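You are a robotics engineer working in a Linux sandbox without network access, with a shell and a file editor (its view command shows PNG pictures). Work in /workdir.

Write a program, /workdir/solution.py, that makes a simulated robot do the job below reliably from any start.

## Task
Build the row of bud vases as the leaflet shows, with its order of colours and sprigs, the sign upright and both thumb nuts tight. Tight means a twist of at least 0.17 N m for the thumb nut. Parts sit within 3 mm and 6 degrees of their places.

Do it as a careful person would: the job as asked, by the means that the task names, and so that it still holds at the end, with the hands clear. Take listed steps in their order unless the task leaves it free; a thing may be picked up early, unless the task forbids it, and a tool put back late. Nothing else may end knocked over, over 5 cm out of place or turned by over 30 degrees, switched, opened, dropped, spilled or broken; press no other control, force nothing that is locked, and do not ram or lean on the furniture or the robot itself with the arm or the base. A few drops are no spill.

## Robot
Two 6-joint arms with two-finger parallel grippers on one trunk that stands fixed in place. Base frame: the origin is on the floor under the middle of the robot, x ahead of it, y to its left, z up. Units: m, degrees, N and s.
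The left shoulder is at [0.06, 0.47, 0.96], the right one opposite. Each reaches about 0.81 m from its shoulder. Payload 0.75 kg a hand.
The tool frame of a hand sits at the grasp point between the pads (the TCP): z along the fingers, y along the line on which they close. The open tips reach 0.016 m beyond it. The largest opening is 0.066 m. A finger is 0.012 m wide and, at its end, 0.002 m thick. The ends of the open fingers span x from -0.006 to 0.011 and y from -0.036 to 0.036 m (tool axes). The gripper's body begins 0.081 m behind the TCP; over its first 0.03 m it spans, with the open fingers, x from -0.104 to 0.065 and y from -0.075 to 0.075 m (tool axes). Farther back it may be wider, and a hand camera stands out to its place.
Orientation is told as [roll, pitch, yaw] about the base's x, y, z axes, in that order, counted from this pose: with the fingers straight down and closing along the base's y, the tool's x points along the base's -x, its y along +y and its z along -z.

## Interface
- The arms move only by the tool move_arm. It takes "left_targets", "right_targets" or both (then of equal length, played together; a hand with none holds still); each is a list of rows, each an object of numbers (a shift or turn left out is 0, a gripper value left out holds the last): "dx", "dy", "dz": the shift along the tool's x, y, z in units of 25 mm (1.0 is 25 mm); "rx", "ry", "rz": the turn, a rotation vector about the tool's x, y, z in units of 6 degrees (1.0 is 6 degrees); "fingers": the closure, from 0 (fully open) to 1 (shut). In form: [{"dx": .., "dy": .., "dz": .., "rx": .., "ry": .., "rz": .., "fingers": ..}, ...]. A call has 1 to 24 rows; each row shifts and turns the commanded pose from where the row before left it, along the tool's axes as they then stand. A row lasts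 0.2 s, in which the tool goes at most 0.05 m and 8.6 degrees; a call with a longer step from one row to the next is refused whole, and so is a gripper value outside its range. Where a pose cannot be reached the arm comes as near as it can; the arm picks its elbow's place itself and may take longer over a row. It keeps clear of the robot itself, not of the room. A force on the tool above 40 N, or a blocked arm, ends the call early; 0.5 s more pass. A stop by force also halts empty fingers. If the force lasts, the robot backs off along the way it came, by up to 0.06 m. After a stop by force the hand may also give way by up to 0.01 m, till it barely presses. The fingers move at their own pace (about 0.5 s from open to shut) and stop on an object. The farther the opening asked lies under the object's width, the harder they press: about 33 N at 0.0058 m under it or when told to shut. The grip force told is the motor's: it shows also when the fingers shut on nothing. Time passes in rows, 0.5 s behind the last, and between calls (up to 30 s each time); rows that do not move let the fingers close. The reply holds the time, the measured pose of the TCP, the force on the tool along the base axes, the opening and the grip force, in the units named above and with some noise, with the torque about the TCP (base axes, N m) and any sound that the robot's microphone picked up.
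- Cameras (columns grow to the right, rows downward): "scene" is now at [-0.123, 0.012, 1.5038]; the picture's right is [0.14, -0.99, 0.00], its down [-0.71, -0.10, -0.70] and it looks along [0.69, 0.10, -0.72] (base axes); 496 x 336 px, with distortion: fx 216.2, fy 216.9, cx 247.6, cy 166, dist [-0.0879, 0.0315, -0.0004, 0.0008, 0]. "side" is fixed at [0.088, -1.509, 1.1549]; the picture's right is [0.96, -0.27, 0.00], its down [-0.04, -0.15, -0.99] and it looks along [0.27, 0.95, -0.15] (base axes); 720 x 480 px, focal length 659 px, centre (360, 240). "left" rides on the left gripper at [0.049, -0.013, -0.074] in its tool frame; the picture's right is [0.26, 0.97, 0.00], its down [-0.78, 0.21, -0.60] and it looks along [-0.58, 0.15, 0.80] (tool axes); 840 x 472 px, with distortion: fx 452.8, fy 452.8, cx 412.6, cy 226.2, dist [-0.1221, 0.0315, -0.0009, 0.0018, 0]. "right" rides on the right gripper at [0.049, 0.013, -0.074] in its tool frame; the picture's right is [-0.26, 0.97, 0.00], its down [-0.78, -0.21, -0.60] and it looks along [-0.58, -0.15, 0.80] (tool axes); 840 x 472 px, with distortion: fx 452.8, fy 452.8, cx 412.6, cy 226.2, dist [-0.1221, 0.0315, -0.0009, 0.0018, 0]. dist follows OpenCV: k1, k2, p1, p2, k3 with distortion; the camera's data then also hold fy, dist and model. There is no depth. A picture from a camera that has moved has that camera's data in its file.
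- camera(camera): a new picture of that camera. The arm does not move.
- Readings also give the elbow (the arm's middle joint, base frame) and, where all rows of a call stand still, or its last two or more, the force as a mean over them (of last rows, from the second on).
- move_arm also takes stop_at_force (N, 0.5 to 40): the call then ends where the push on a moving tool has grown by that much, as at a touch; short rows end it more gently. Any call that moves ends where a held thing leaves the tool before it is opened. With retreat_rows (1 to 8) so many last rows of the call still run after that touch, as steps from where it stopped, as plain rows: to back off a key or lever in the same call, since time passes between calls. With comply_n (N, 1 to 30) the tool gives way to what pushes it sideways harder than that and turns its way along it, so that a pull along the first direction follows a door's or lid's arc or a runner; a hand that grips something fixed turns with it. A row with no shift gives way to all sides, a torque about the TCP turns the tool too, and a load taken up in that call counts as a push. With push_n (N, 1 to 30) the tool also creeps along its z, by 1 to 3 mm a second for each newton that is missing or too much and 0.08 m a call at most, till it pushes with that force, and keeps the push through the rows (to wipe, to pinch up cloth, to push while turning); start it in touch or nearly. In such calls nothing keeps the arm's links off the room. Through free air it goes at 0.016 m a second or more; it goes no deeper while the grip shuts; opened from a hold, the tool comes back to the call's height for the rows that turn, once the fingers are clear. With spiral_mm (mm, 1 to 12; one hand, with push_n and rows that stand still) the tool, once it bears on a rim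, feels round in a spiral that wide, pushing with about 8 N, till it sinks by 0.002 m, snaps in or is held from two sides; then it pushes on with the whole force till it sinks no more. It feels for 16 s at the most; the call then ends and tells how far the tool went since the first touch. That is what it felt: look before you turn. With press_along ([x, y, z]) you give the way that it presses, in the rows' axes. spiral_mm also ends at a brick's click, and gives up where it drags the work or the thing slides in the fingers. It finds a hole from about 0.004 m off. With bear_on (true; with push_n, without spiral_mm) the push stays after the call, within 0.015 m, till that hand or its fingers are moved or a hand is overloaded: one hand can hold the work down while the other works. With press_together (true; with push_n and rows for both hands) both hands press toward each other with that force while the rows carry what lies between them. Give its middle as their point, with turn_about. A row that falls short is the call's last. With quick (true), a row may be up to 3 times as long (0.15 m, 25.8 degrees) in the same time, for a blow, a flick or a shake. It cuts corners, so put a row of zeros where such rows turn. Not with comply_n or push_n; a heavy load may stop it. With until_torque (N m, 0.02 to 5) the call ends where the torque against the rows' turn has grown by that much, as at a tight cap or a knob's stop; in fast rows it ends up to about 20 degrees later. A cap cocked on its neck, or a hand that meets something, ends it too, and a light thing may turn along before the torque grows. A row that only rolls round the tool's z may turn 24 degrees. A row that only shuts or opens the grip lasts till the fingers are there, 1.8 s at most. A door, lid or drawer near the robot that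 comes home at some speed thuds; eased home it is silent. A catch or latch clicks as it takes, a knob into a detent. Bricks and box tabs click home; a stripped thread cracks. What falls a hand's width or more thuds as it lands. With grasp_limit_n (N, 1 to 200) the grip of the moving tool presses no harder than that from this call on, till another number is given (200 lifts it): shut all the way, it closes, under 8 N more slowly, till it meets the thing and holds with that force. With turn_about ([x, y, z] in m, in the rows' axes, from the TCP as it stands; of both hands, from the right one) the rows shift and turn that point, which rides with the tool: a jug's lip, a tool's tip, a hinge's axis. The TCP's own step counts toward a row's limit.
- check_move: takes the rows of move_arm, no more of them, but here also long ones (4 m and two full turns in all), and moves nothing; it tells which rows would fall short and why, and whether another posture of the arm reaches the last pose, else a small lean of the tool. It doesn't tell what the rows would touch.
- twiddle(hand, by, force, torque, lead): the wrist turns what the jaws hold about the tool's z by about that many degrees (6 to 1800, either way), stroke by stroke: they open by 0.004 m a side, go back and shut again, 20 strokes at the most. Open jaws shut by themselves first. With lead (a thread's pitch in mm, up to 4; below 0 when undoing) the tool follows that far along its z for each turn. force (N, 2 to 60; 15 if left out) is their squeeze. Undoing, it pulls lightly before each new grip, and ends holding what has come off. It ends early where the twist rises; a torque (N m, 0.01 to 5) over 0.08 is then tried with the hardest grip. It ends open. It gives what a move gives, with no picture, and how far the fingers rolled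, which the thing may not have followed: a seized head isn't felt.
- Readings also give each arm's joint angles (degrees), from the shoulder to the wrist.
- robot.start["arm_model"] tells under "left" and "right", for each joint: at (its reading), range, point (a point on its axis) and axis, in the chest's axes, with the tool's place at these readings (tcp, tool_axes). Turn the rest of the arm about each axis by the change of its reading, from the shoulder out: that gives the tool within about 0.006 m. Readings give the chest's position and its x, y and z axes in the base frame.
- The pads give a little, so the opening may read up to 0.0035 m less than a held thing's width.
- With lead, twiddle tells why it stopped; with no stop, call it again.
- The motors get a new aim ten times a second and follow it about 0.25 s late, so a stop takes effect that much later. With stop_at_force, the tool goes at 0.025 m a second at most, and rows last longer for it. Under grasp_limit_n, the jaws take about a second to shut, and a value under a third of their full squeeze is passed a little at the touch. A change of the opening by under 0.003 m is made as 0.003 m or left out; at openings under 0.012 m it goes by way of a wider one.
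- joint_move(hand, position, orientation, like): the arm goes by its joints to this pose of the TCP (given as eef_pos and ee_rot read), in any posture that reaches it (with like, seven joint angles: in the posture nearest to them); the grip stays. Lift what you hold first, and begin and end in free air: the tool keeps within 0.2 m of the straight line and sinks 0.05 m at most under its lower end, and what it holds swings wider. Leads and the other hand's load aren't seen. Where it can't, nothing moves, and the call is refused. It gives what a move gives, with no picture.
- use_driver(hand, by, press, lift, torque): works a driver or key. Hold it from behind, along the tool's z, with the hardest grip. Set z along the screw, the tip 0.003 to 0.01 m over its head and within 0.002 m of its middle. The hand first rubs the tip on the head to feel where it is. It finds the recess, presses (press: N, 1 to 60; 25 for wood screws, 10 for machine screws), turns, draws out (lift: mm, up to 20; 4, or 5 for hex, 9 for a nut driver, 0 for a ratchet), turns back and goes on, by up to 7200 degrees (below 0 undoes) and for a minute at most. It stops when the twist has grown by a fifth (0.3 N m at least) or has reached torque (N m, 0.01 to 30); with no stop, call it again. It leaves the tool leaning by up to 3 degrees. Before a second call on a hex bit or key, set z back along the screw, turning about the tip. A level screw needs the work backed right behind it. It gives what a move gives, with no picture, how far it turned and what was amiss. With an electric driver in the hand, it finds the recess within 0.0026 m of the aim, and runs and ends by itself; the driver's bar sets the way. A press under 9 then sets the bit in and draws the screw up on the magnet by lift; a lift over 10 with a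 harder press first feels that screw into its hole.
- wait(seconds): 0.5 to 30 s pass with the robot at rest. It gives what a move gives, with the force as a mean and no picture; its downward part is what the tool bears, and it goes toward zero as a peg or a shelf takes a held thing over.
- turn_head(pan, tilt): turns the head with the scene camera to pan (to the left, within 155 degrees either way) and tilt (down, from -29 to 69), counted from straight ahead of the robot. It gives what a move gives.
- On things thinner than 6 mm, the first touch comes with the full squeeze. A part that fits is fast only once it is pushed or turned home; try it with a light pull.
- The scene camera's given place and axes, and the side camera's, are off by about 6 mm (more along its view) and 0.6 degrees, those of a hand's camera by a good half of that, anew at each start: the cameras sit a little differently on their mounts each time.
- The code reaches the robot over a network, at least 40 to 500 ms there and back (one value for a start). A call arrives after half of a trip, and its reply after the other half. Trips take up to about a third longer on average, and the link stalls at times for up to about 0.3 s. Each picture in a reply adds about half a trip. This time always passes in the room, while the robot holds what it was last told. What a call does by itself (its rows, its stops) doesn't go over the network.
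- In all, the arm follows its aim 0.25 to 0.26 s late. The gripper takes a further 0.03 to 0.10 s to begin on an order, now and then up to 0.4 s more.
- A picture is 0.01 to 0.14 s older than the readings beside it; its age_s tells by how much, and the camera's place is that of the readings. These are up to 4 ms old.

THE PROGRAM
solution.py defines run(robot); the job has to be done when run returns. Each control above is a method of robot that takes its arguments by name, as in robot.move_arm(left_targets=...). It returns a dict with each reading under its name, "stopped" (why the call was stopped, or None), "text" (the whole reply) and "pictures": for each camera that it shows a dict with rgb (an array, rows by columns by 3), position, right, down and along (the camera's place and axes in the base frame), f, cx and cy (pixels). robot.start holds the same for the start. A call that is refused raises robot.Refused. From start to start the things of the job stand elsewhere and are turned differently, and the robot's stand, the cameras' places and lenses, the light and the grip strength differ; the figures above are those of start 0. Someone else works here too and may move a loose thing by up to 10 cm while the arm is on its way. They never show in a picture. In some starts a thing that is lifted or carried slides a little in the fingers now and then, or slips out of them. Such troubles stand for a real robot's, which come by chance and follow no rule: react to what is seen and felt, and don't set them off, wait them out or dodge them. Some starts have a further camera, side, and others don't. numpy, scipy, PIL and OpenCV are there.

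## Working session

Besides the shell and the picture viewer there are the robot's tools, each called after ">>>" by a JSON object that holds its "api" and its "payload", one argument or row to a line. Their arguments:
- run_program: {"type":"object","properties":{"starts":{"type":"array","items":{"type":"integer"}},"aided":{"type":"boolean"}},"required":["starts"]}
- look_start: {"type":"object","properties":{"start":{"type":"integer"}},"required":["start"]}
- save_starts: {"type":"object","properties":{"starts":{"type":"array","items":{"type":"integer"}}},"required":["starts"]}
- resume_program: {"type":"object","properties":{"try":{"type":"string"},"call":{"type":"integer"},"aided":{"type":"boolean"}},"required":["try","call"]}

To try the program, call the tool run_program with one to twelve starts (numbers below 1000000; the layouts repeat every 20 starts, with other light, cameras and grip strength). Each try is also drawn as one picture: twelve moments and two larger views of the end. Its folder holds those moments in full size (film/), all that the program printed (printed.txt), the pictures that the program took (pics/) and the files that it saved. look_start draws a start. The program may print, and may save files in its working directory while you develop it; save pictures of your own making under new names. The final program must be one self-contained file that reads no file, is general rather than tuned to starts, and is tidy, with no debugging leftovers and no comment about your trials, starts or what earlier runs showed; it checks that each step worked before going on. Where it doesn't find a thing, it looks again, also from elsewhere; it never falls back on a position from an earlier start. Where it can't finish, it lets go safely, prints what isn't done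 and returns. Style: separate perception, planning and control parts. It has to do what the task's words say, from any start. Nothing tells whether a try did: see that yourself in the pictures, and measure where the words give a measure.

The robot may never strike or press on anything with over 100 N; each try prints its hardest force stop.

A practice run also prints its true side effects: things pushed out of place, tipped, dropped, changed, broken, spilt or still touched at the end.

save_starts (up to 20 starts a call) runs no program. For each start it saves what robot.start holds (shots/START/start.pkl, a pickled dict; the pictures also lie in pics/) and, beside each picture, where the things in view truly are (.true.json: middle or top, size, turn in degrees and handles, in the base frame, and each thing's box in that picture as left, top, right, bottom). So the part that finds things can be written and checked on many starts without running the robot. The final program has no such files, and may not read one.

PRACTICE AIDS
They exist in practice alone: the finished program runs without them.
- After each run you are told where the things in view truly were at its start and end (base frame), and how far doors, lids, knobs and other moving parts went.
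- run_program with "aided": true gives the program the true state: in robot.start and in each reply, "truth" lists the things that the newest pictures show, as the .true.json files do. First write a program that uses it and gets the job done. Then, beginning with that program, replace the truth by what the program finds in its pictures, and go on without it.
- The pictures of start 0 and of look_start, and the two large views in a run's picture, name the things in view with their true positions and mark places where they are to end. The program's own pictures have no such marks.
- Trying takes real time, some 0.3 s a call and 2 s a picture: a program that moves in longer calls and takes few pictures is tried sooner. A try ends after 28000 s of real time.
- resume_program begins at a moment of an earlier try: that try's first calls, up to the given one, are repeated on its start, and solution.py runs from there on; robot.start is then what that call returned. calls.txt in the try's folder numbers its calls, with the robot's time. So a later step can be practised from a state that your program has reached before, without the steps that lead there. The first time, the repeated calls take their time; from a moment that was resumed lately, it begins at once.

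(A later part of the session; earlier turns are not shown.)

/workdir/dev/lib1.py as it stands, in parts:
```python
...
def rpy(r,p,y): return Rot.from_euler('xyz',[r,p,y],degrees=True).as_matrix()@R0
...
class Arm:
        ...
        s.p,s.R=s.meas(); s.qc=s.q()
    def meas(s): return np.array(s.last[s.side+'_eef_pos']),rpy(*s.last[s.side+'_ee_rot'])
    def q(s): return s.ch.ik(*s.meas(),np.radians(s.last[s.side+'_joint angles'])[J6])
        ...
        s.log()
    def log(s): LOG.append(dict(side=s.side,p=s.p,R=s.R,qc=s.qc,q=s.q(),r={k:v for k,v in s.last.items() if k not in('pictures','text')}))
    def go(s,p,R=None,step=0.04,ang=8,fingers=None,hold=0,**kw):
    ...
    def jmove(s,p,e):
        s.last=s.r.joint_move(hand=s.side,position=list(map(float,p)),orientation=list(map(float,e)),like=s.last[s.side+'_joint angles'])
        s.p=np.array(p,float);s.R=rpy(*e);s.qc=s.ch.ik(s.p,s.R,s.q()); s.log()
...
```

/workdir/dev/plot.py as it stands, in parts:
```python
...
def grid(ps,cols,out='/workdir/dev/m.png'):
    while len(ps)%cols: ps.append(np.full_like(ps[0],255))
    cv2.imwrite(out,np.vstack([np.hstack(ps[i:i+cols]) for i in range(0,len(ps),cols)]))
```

View /workdir/dev/m.png

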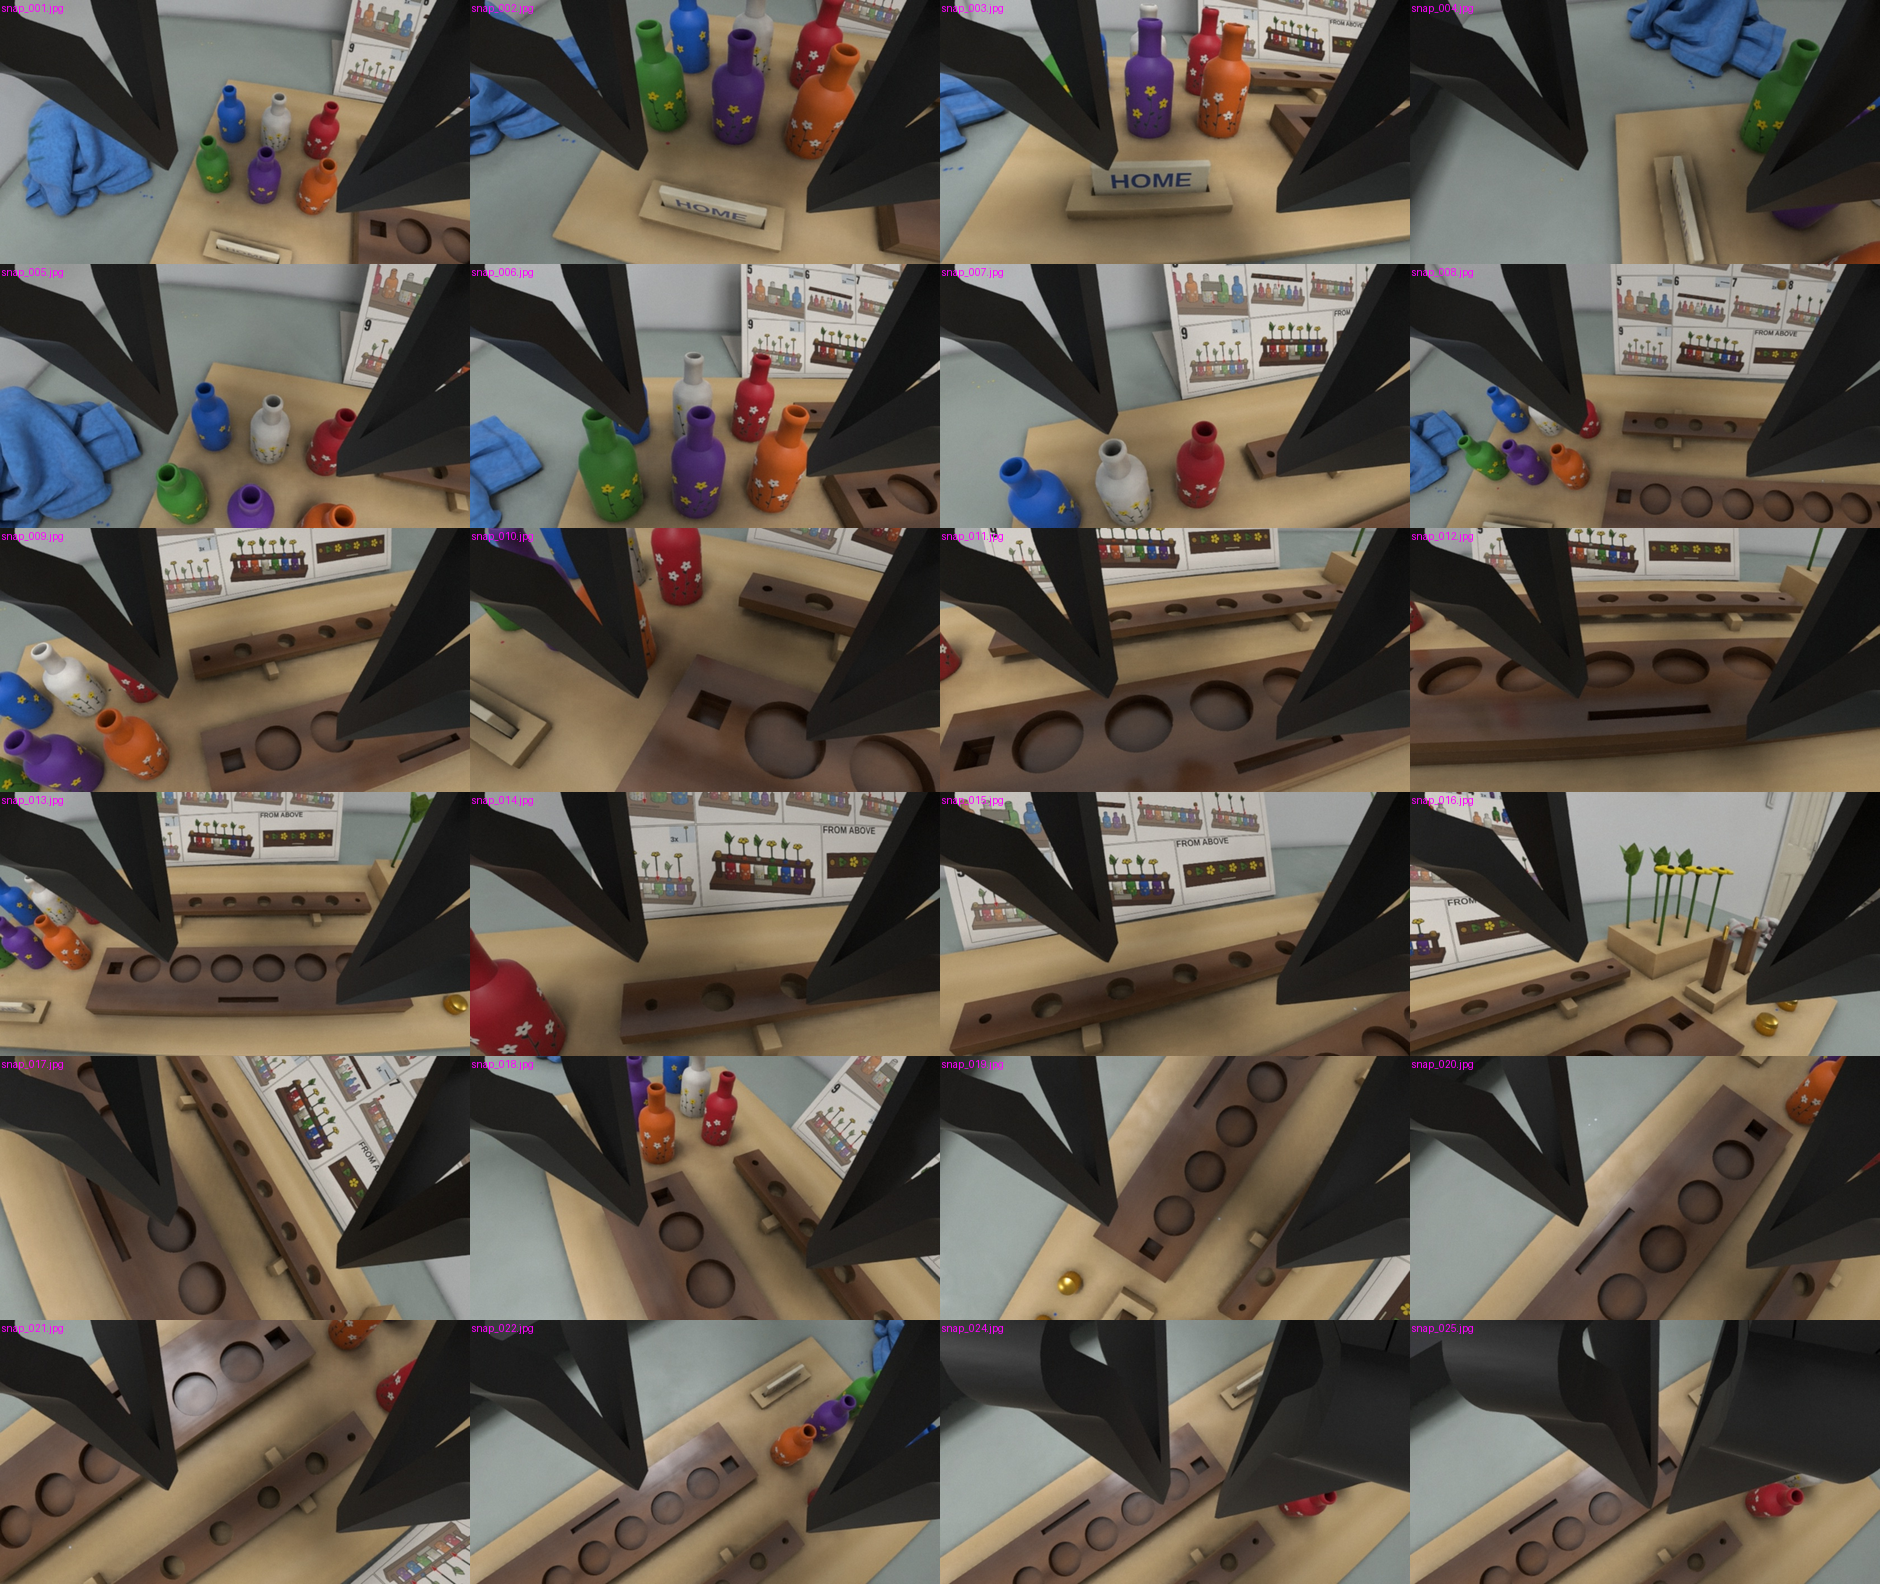

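View /workdir/dev/m2.png

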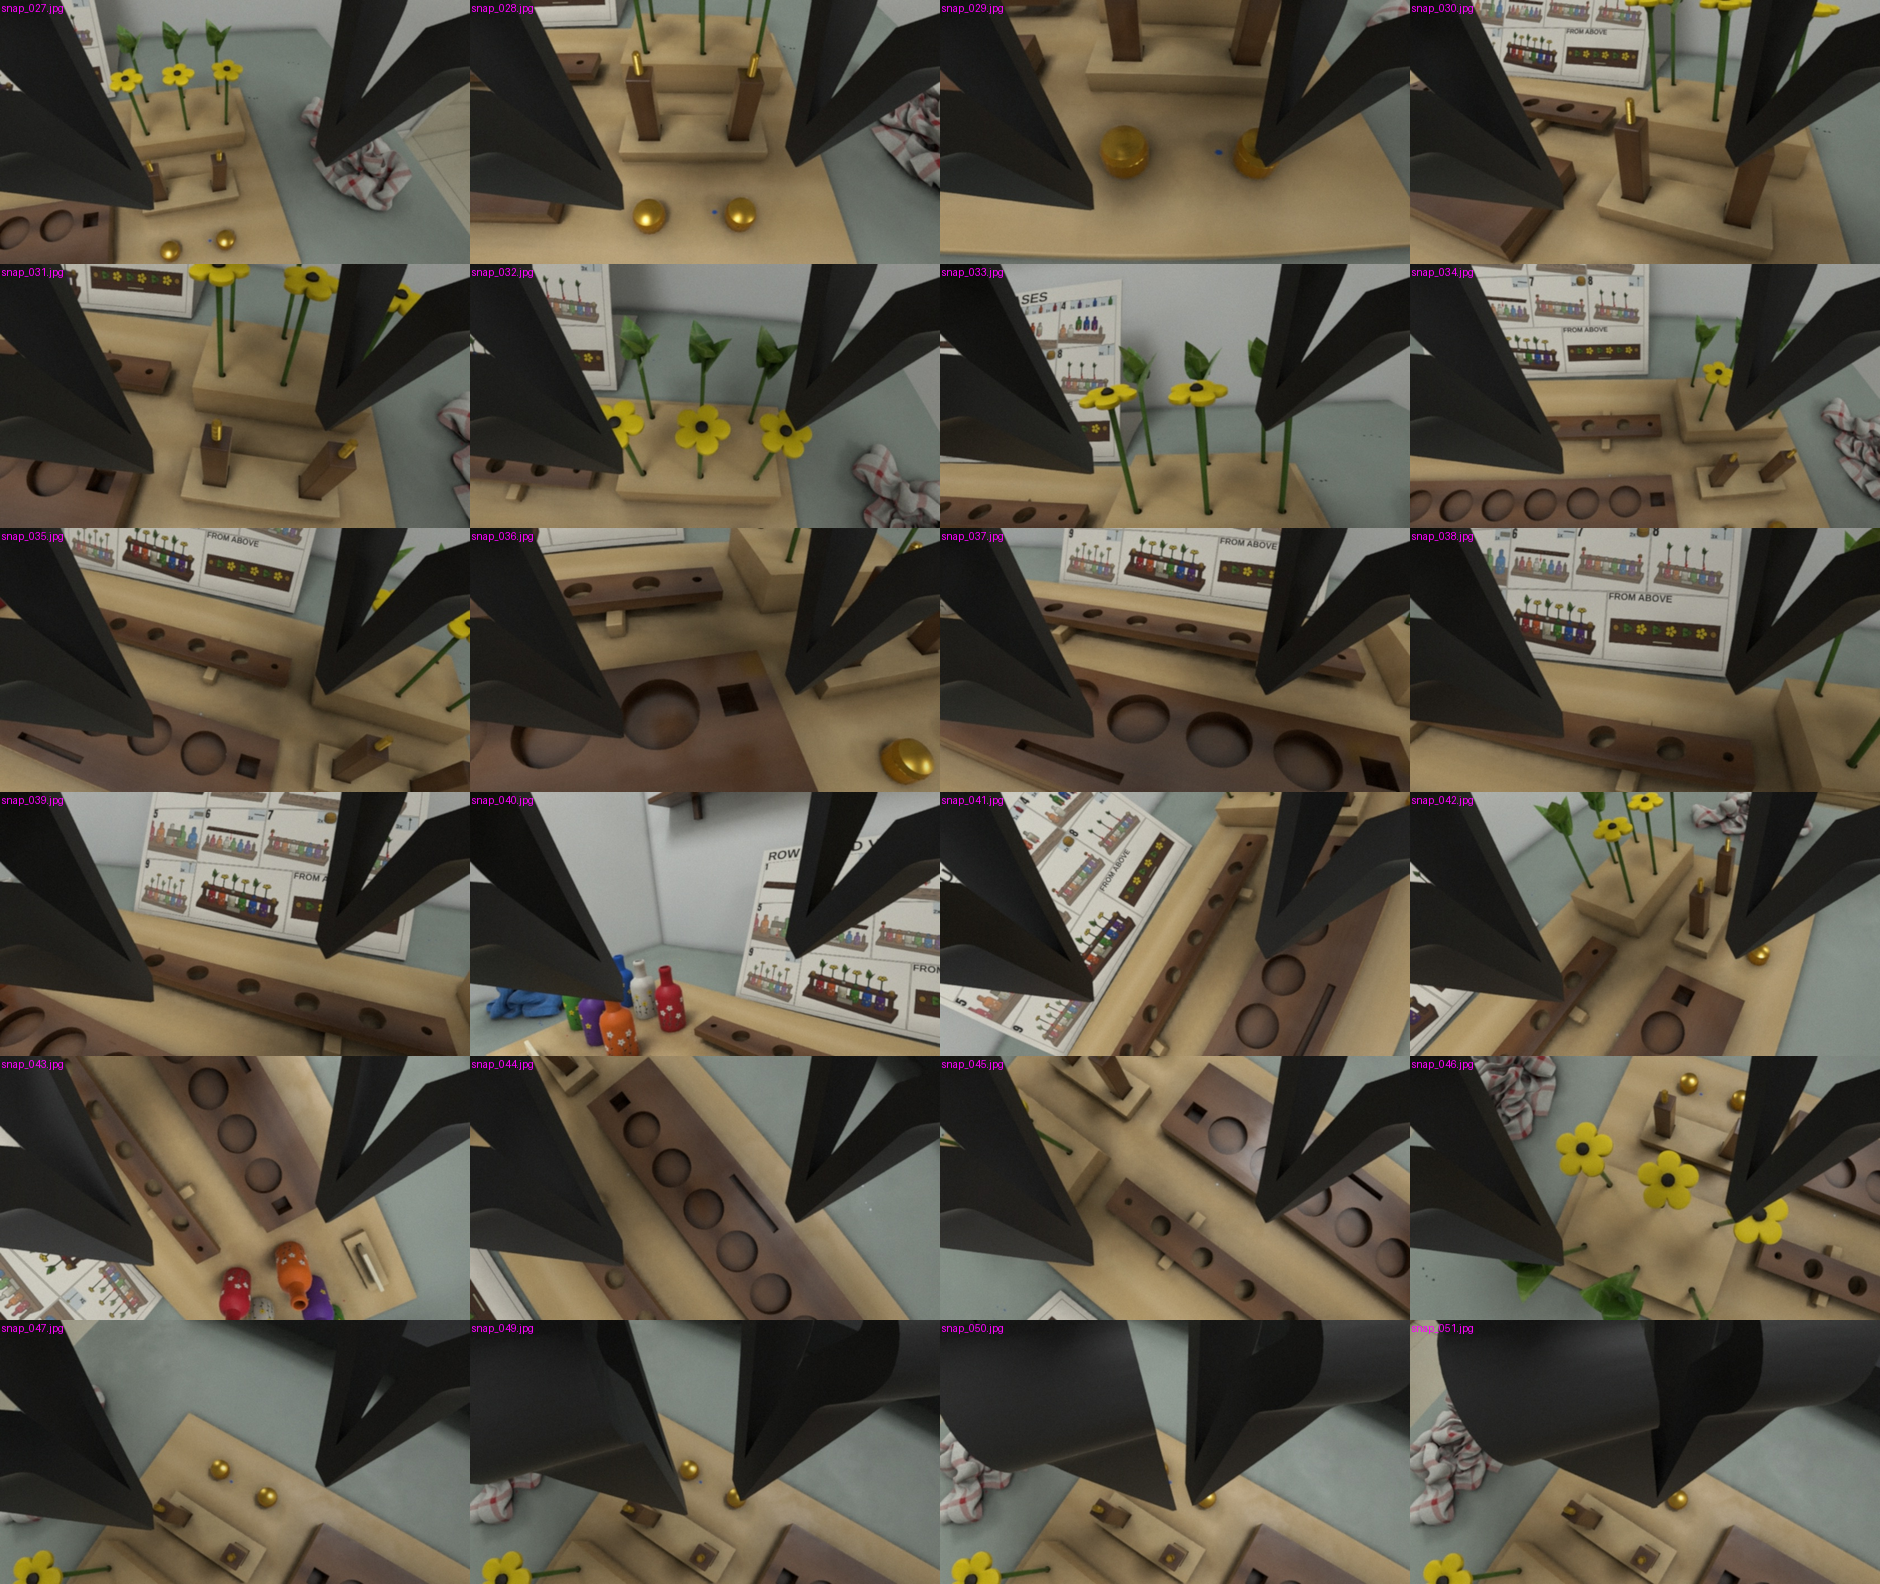

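```bash
cd /workdir
cat > dev/a2.py <<'E'
from lib1 import *
import sys
def proj(pic,X):
    R=np.array([pic['right'],pic['down'],pic['along']]); c=(X-pic['position'])@R.T
    x,y=c[:,0]/c[:,2],c[:,1]/c[:,2]; k1,k2,p1,p2,k3=pic['dist']; r2=x*x+y*y; d=1+k1*r2+k2*r2*r2
    return np.c_[pic['f']*(x*d+2*p1*x*y+p2*(r2+2*x*x))+pic['cx'],pic['fy']*(y*d+p1*(r2+2*y*y)+2*p2*x*y)+pic['cy']],c[:,2]
def rect(pic,z,x0=.3,x1=.78,y0=-.5,y1=.55,res=.001):
    xs=np.arange(x1,x0,-res);ys=np.arange(y1,y0,-res)
    X,Y=np.meshgrid(xs,ys,indexing='ij'); uv,d=proj(pic,np.c_[X.ravel(),Y.ravel(),np.full(X.size,z)]); uv[d<0.02]=-1
    m=uv.reshape(*X.shape,2).astype(np.float32)
    im=cv2.remap(pic['rgb'],m[...,0],m[...,1],cv2.INTER_CUBIC)
    f=lambda x,y:(int((y1-y)/res),int((x1-x)/res))
    cv2.rectangle(im,f(.412,-.178),f(.502,.222),(0,255,0));cv2.rectangle(im,f(.568,-.173),f(.606,.217),(0,255,0))
    for x in np.arange(.3,.8,.05): cv2.putText(im,f'_{x:.2f}',f(x,y1),0,.4,(255,0,255))
    for y in np.arange(-.5,.55,.05): cv2.putText(im,f'|{y:.2f}',f(x0+.005,y),0,.35,(255,0,255))
    return im
if __name__=='__main__':
    ims=[rect(pickle.load(open(f'/workdir/runs/004_start{s}/snap_{k:03d}.pkl','rb'))['pic'],z,res=.0012) for s,k,z in ((8,0,.749),(1,13,.773),(5,13,.773),(8,13,.773),(1,22,.773),(1,34,.773),(1,44,.773),(5,44,.773))]
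    from plot import grid
    grid([i[...,::-1] for i in ims],2)
E
cd dev; python3 a2.py
```

```text
(no output)
```

View /workdir/dev/m.png

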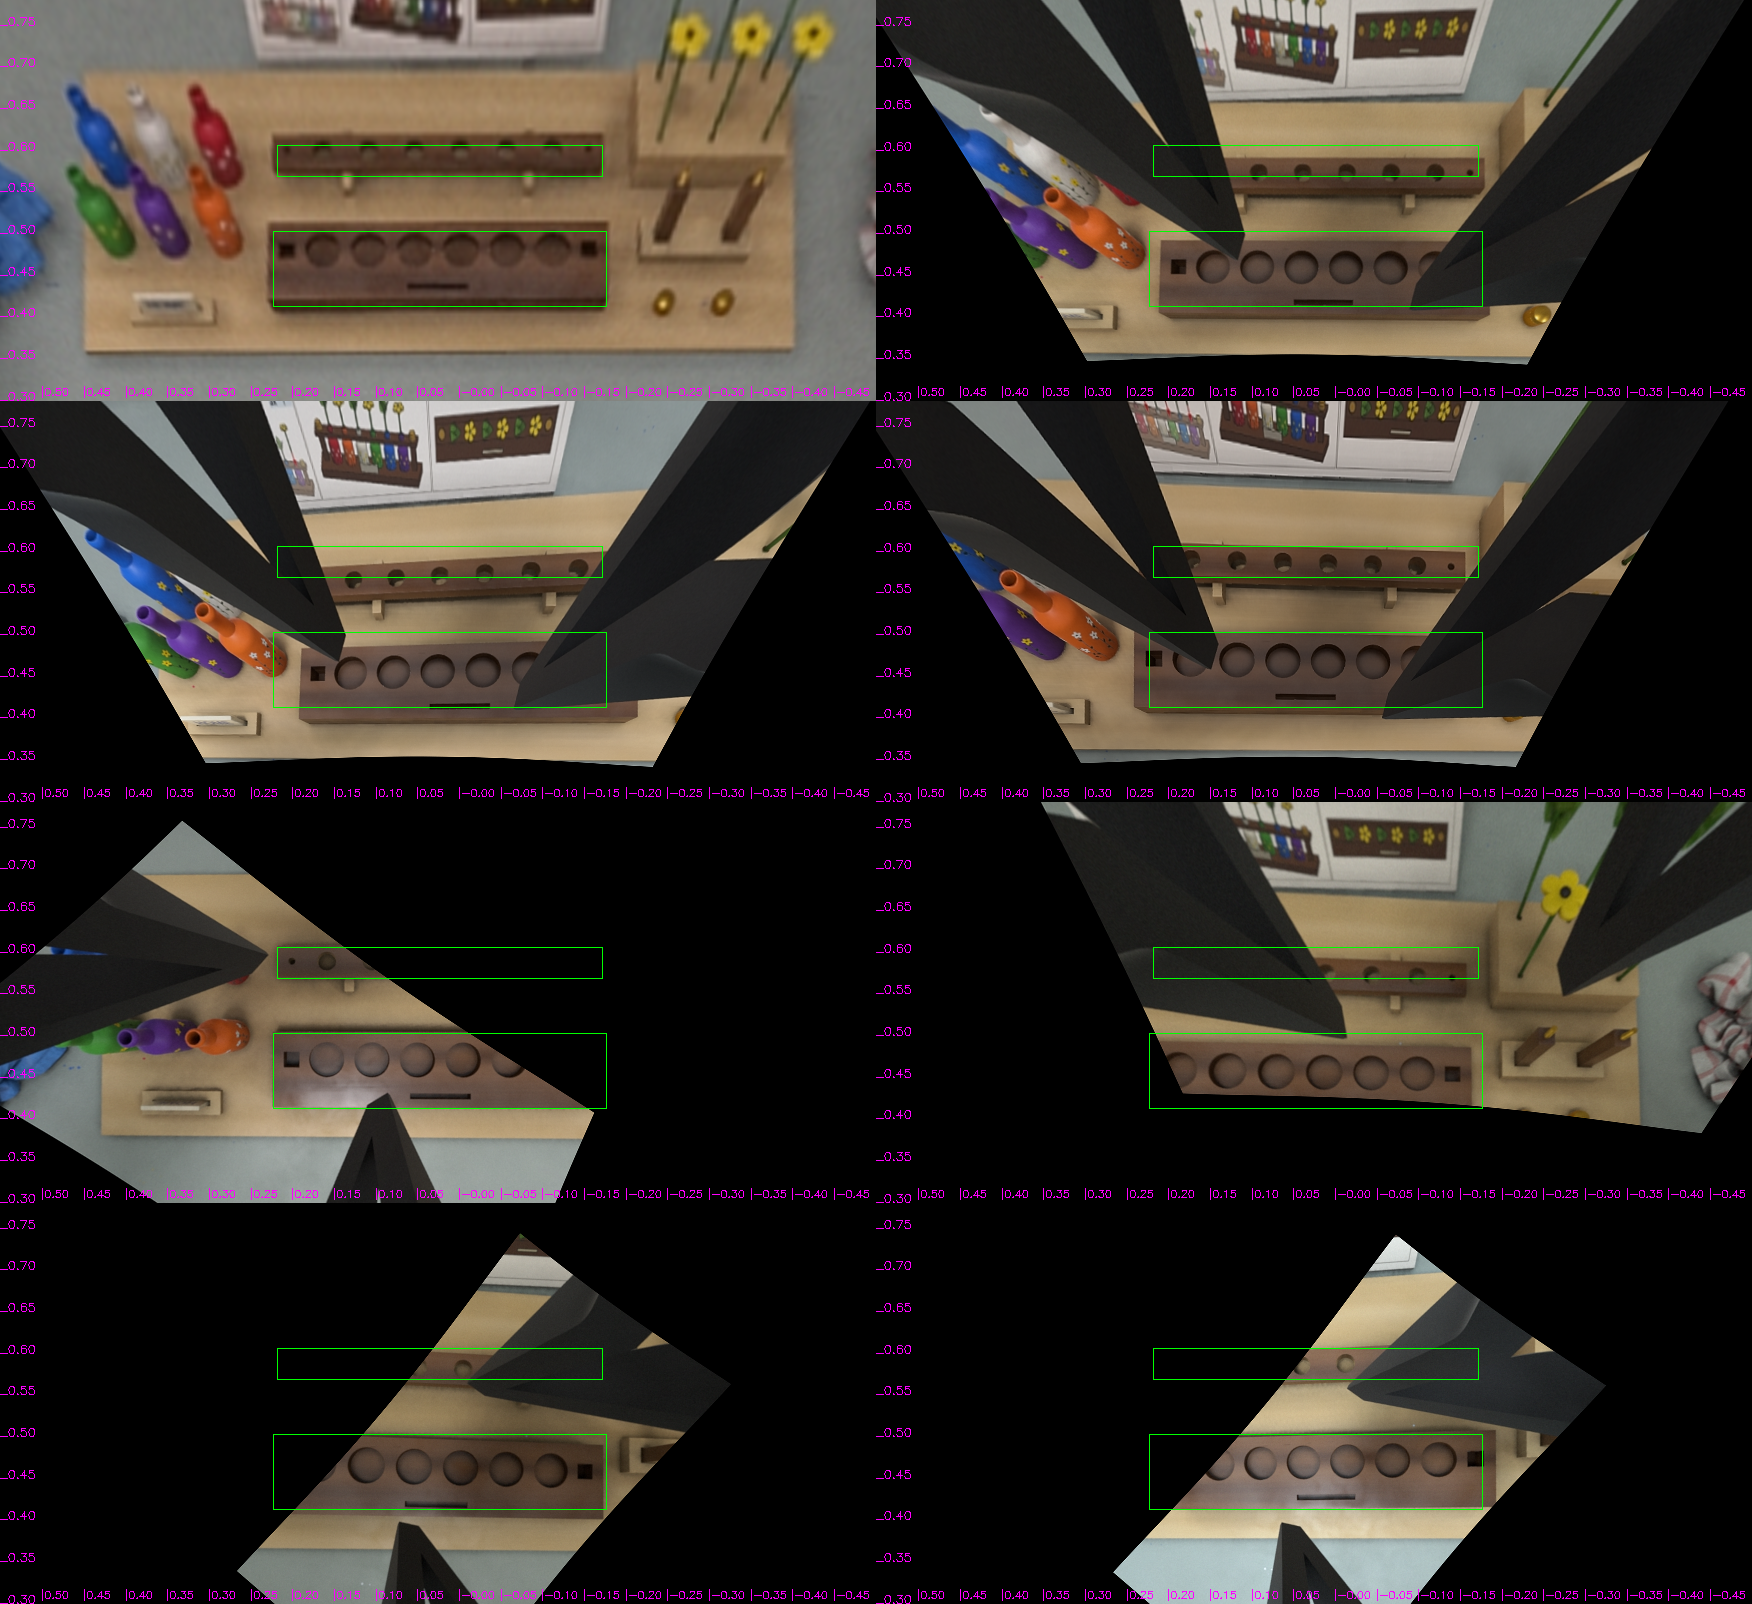

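```bash
cd /workdir/dev; cat > a3.py <<'E'
from lib1 import *
from plot import grid
for k in (5,6,7,8):
    print(pickle.load(open(f'/workdir/runs/002_start0/snap_{k:03d}_left.pkl','rb'))['truth'][0]['centre'])
out=[]
for side in('left','right'):
    A=[]
    for s in range(20):
        st=pickle.load(open(f'/workdir/shots/{s}/start.pkl','rb')); p=st['pictures'][side]
        R=rpy(*st[side+'_ee_rot']); 
        if s<3: print(side,s,(R.T@(p['position']-st[side+'_eef_pos'])).round(4),(R.T@p['right']).round(3),(R.T@p['along']).round(3),p['cx'],p['cy'],p['dist'])
        A.append(p['rgb'].max(2)<75)
    out.append(cv2.cvtColor((np.mean(A,0)*255).astype(np.uint8),cv2.COLOR_GRAY2BGR))
for k in (22,23,24,26):
    im=pickle.load(open(f'/workdir/runs/004_start5/snap_{k:03d}.pkl','rb')); print(im['reading']['left_grip_width'])
    im=((im['pic']['rgb'][...,::-1]/255.)**0.55*255).astype(np.uint8); out.append(im)
for im in out:
    for x in range(0,840,50): cv2.putText(im,f'|{x}',(x-1,468),0,.35,(255,0,255))
    for y in range(0,472,50): cv2.putText(im,f'_{y}',(0,y),0,.35,(255,0,255))
grid(out,2)
E
python3 a3.py
```

```text
[0.457, 0.022, 0.761]
[0.457, 0.022, 0.761]
[0.457, 0.022, 0.761]
[0.429, 0.046, 0.761]
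left 0 [ 0.0476 -0.0135 -0.0744] [ 0.256  0.967 -0.001] [-0.576  0.153  0.803] 412.6 226.2 [-0.1221  0.0315 -0.0009  0.0018  0.    ]
left 1 [ 0.048  -0.0136 -0.0741] [0.256 0.967 0.001] [-0.576  0.152  0.803] 412.6 226.2 [-0.1221  0.0315 -0.0009  0.0018  0.    ]
left 2 [ 0.0491 -0.0132 -0.0743] [ 0.254  0.967 -0.001] [-0.576  0.152  0.803] 412.6 226.2 [-0.1221  0.0315 -0.0009  0.0018  0.    ]
right 0 [ 0.0479  0.0119 -0.0735] [-0.256  0.967 -0.001] [-0.577 -0.152  0.802] 412.6 226.2 [-0.1221  0.0315 -0.0009  0.0018  0.    ]
right 1 [ 0.0485  0.0121 -0.0734] [-0.255  0.967  0.001] [-0.577 -0.153  0.802] 412.6 226.2 [-0.1221  0.0315 -0.0009  0.0018  0.    ]
right 2 [ 0.0492  0.013  -0.0734] [-0.258  0.966  0.   ] [-0.576 -0.154  0.803] 412.6 226.2 [-0.1221  0.0315 -0.0009  0.0018  0.    ]
0.066
0.04
0.0199
0.0
```

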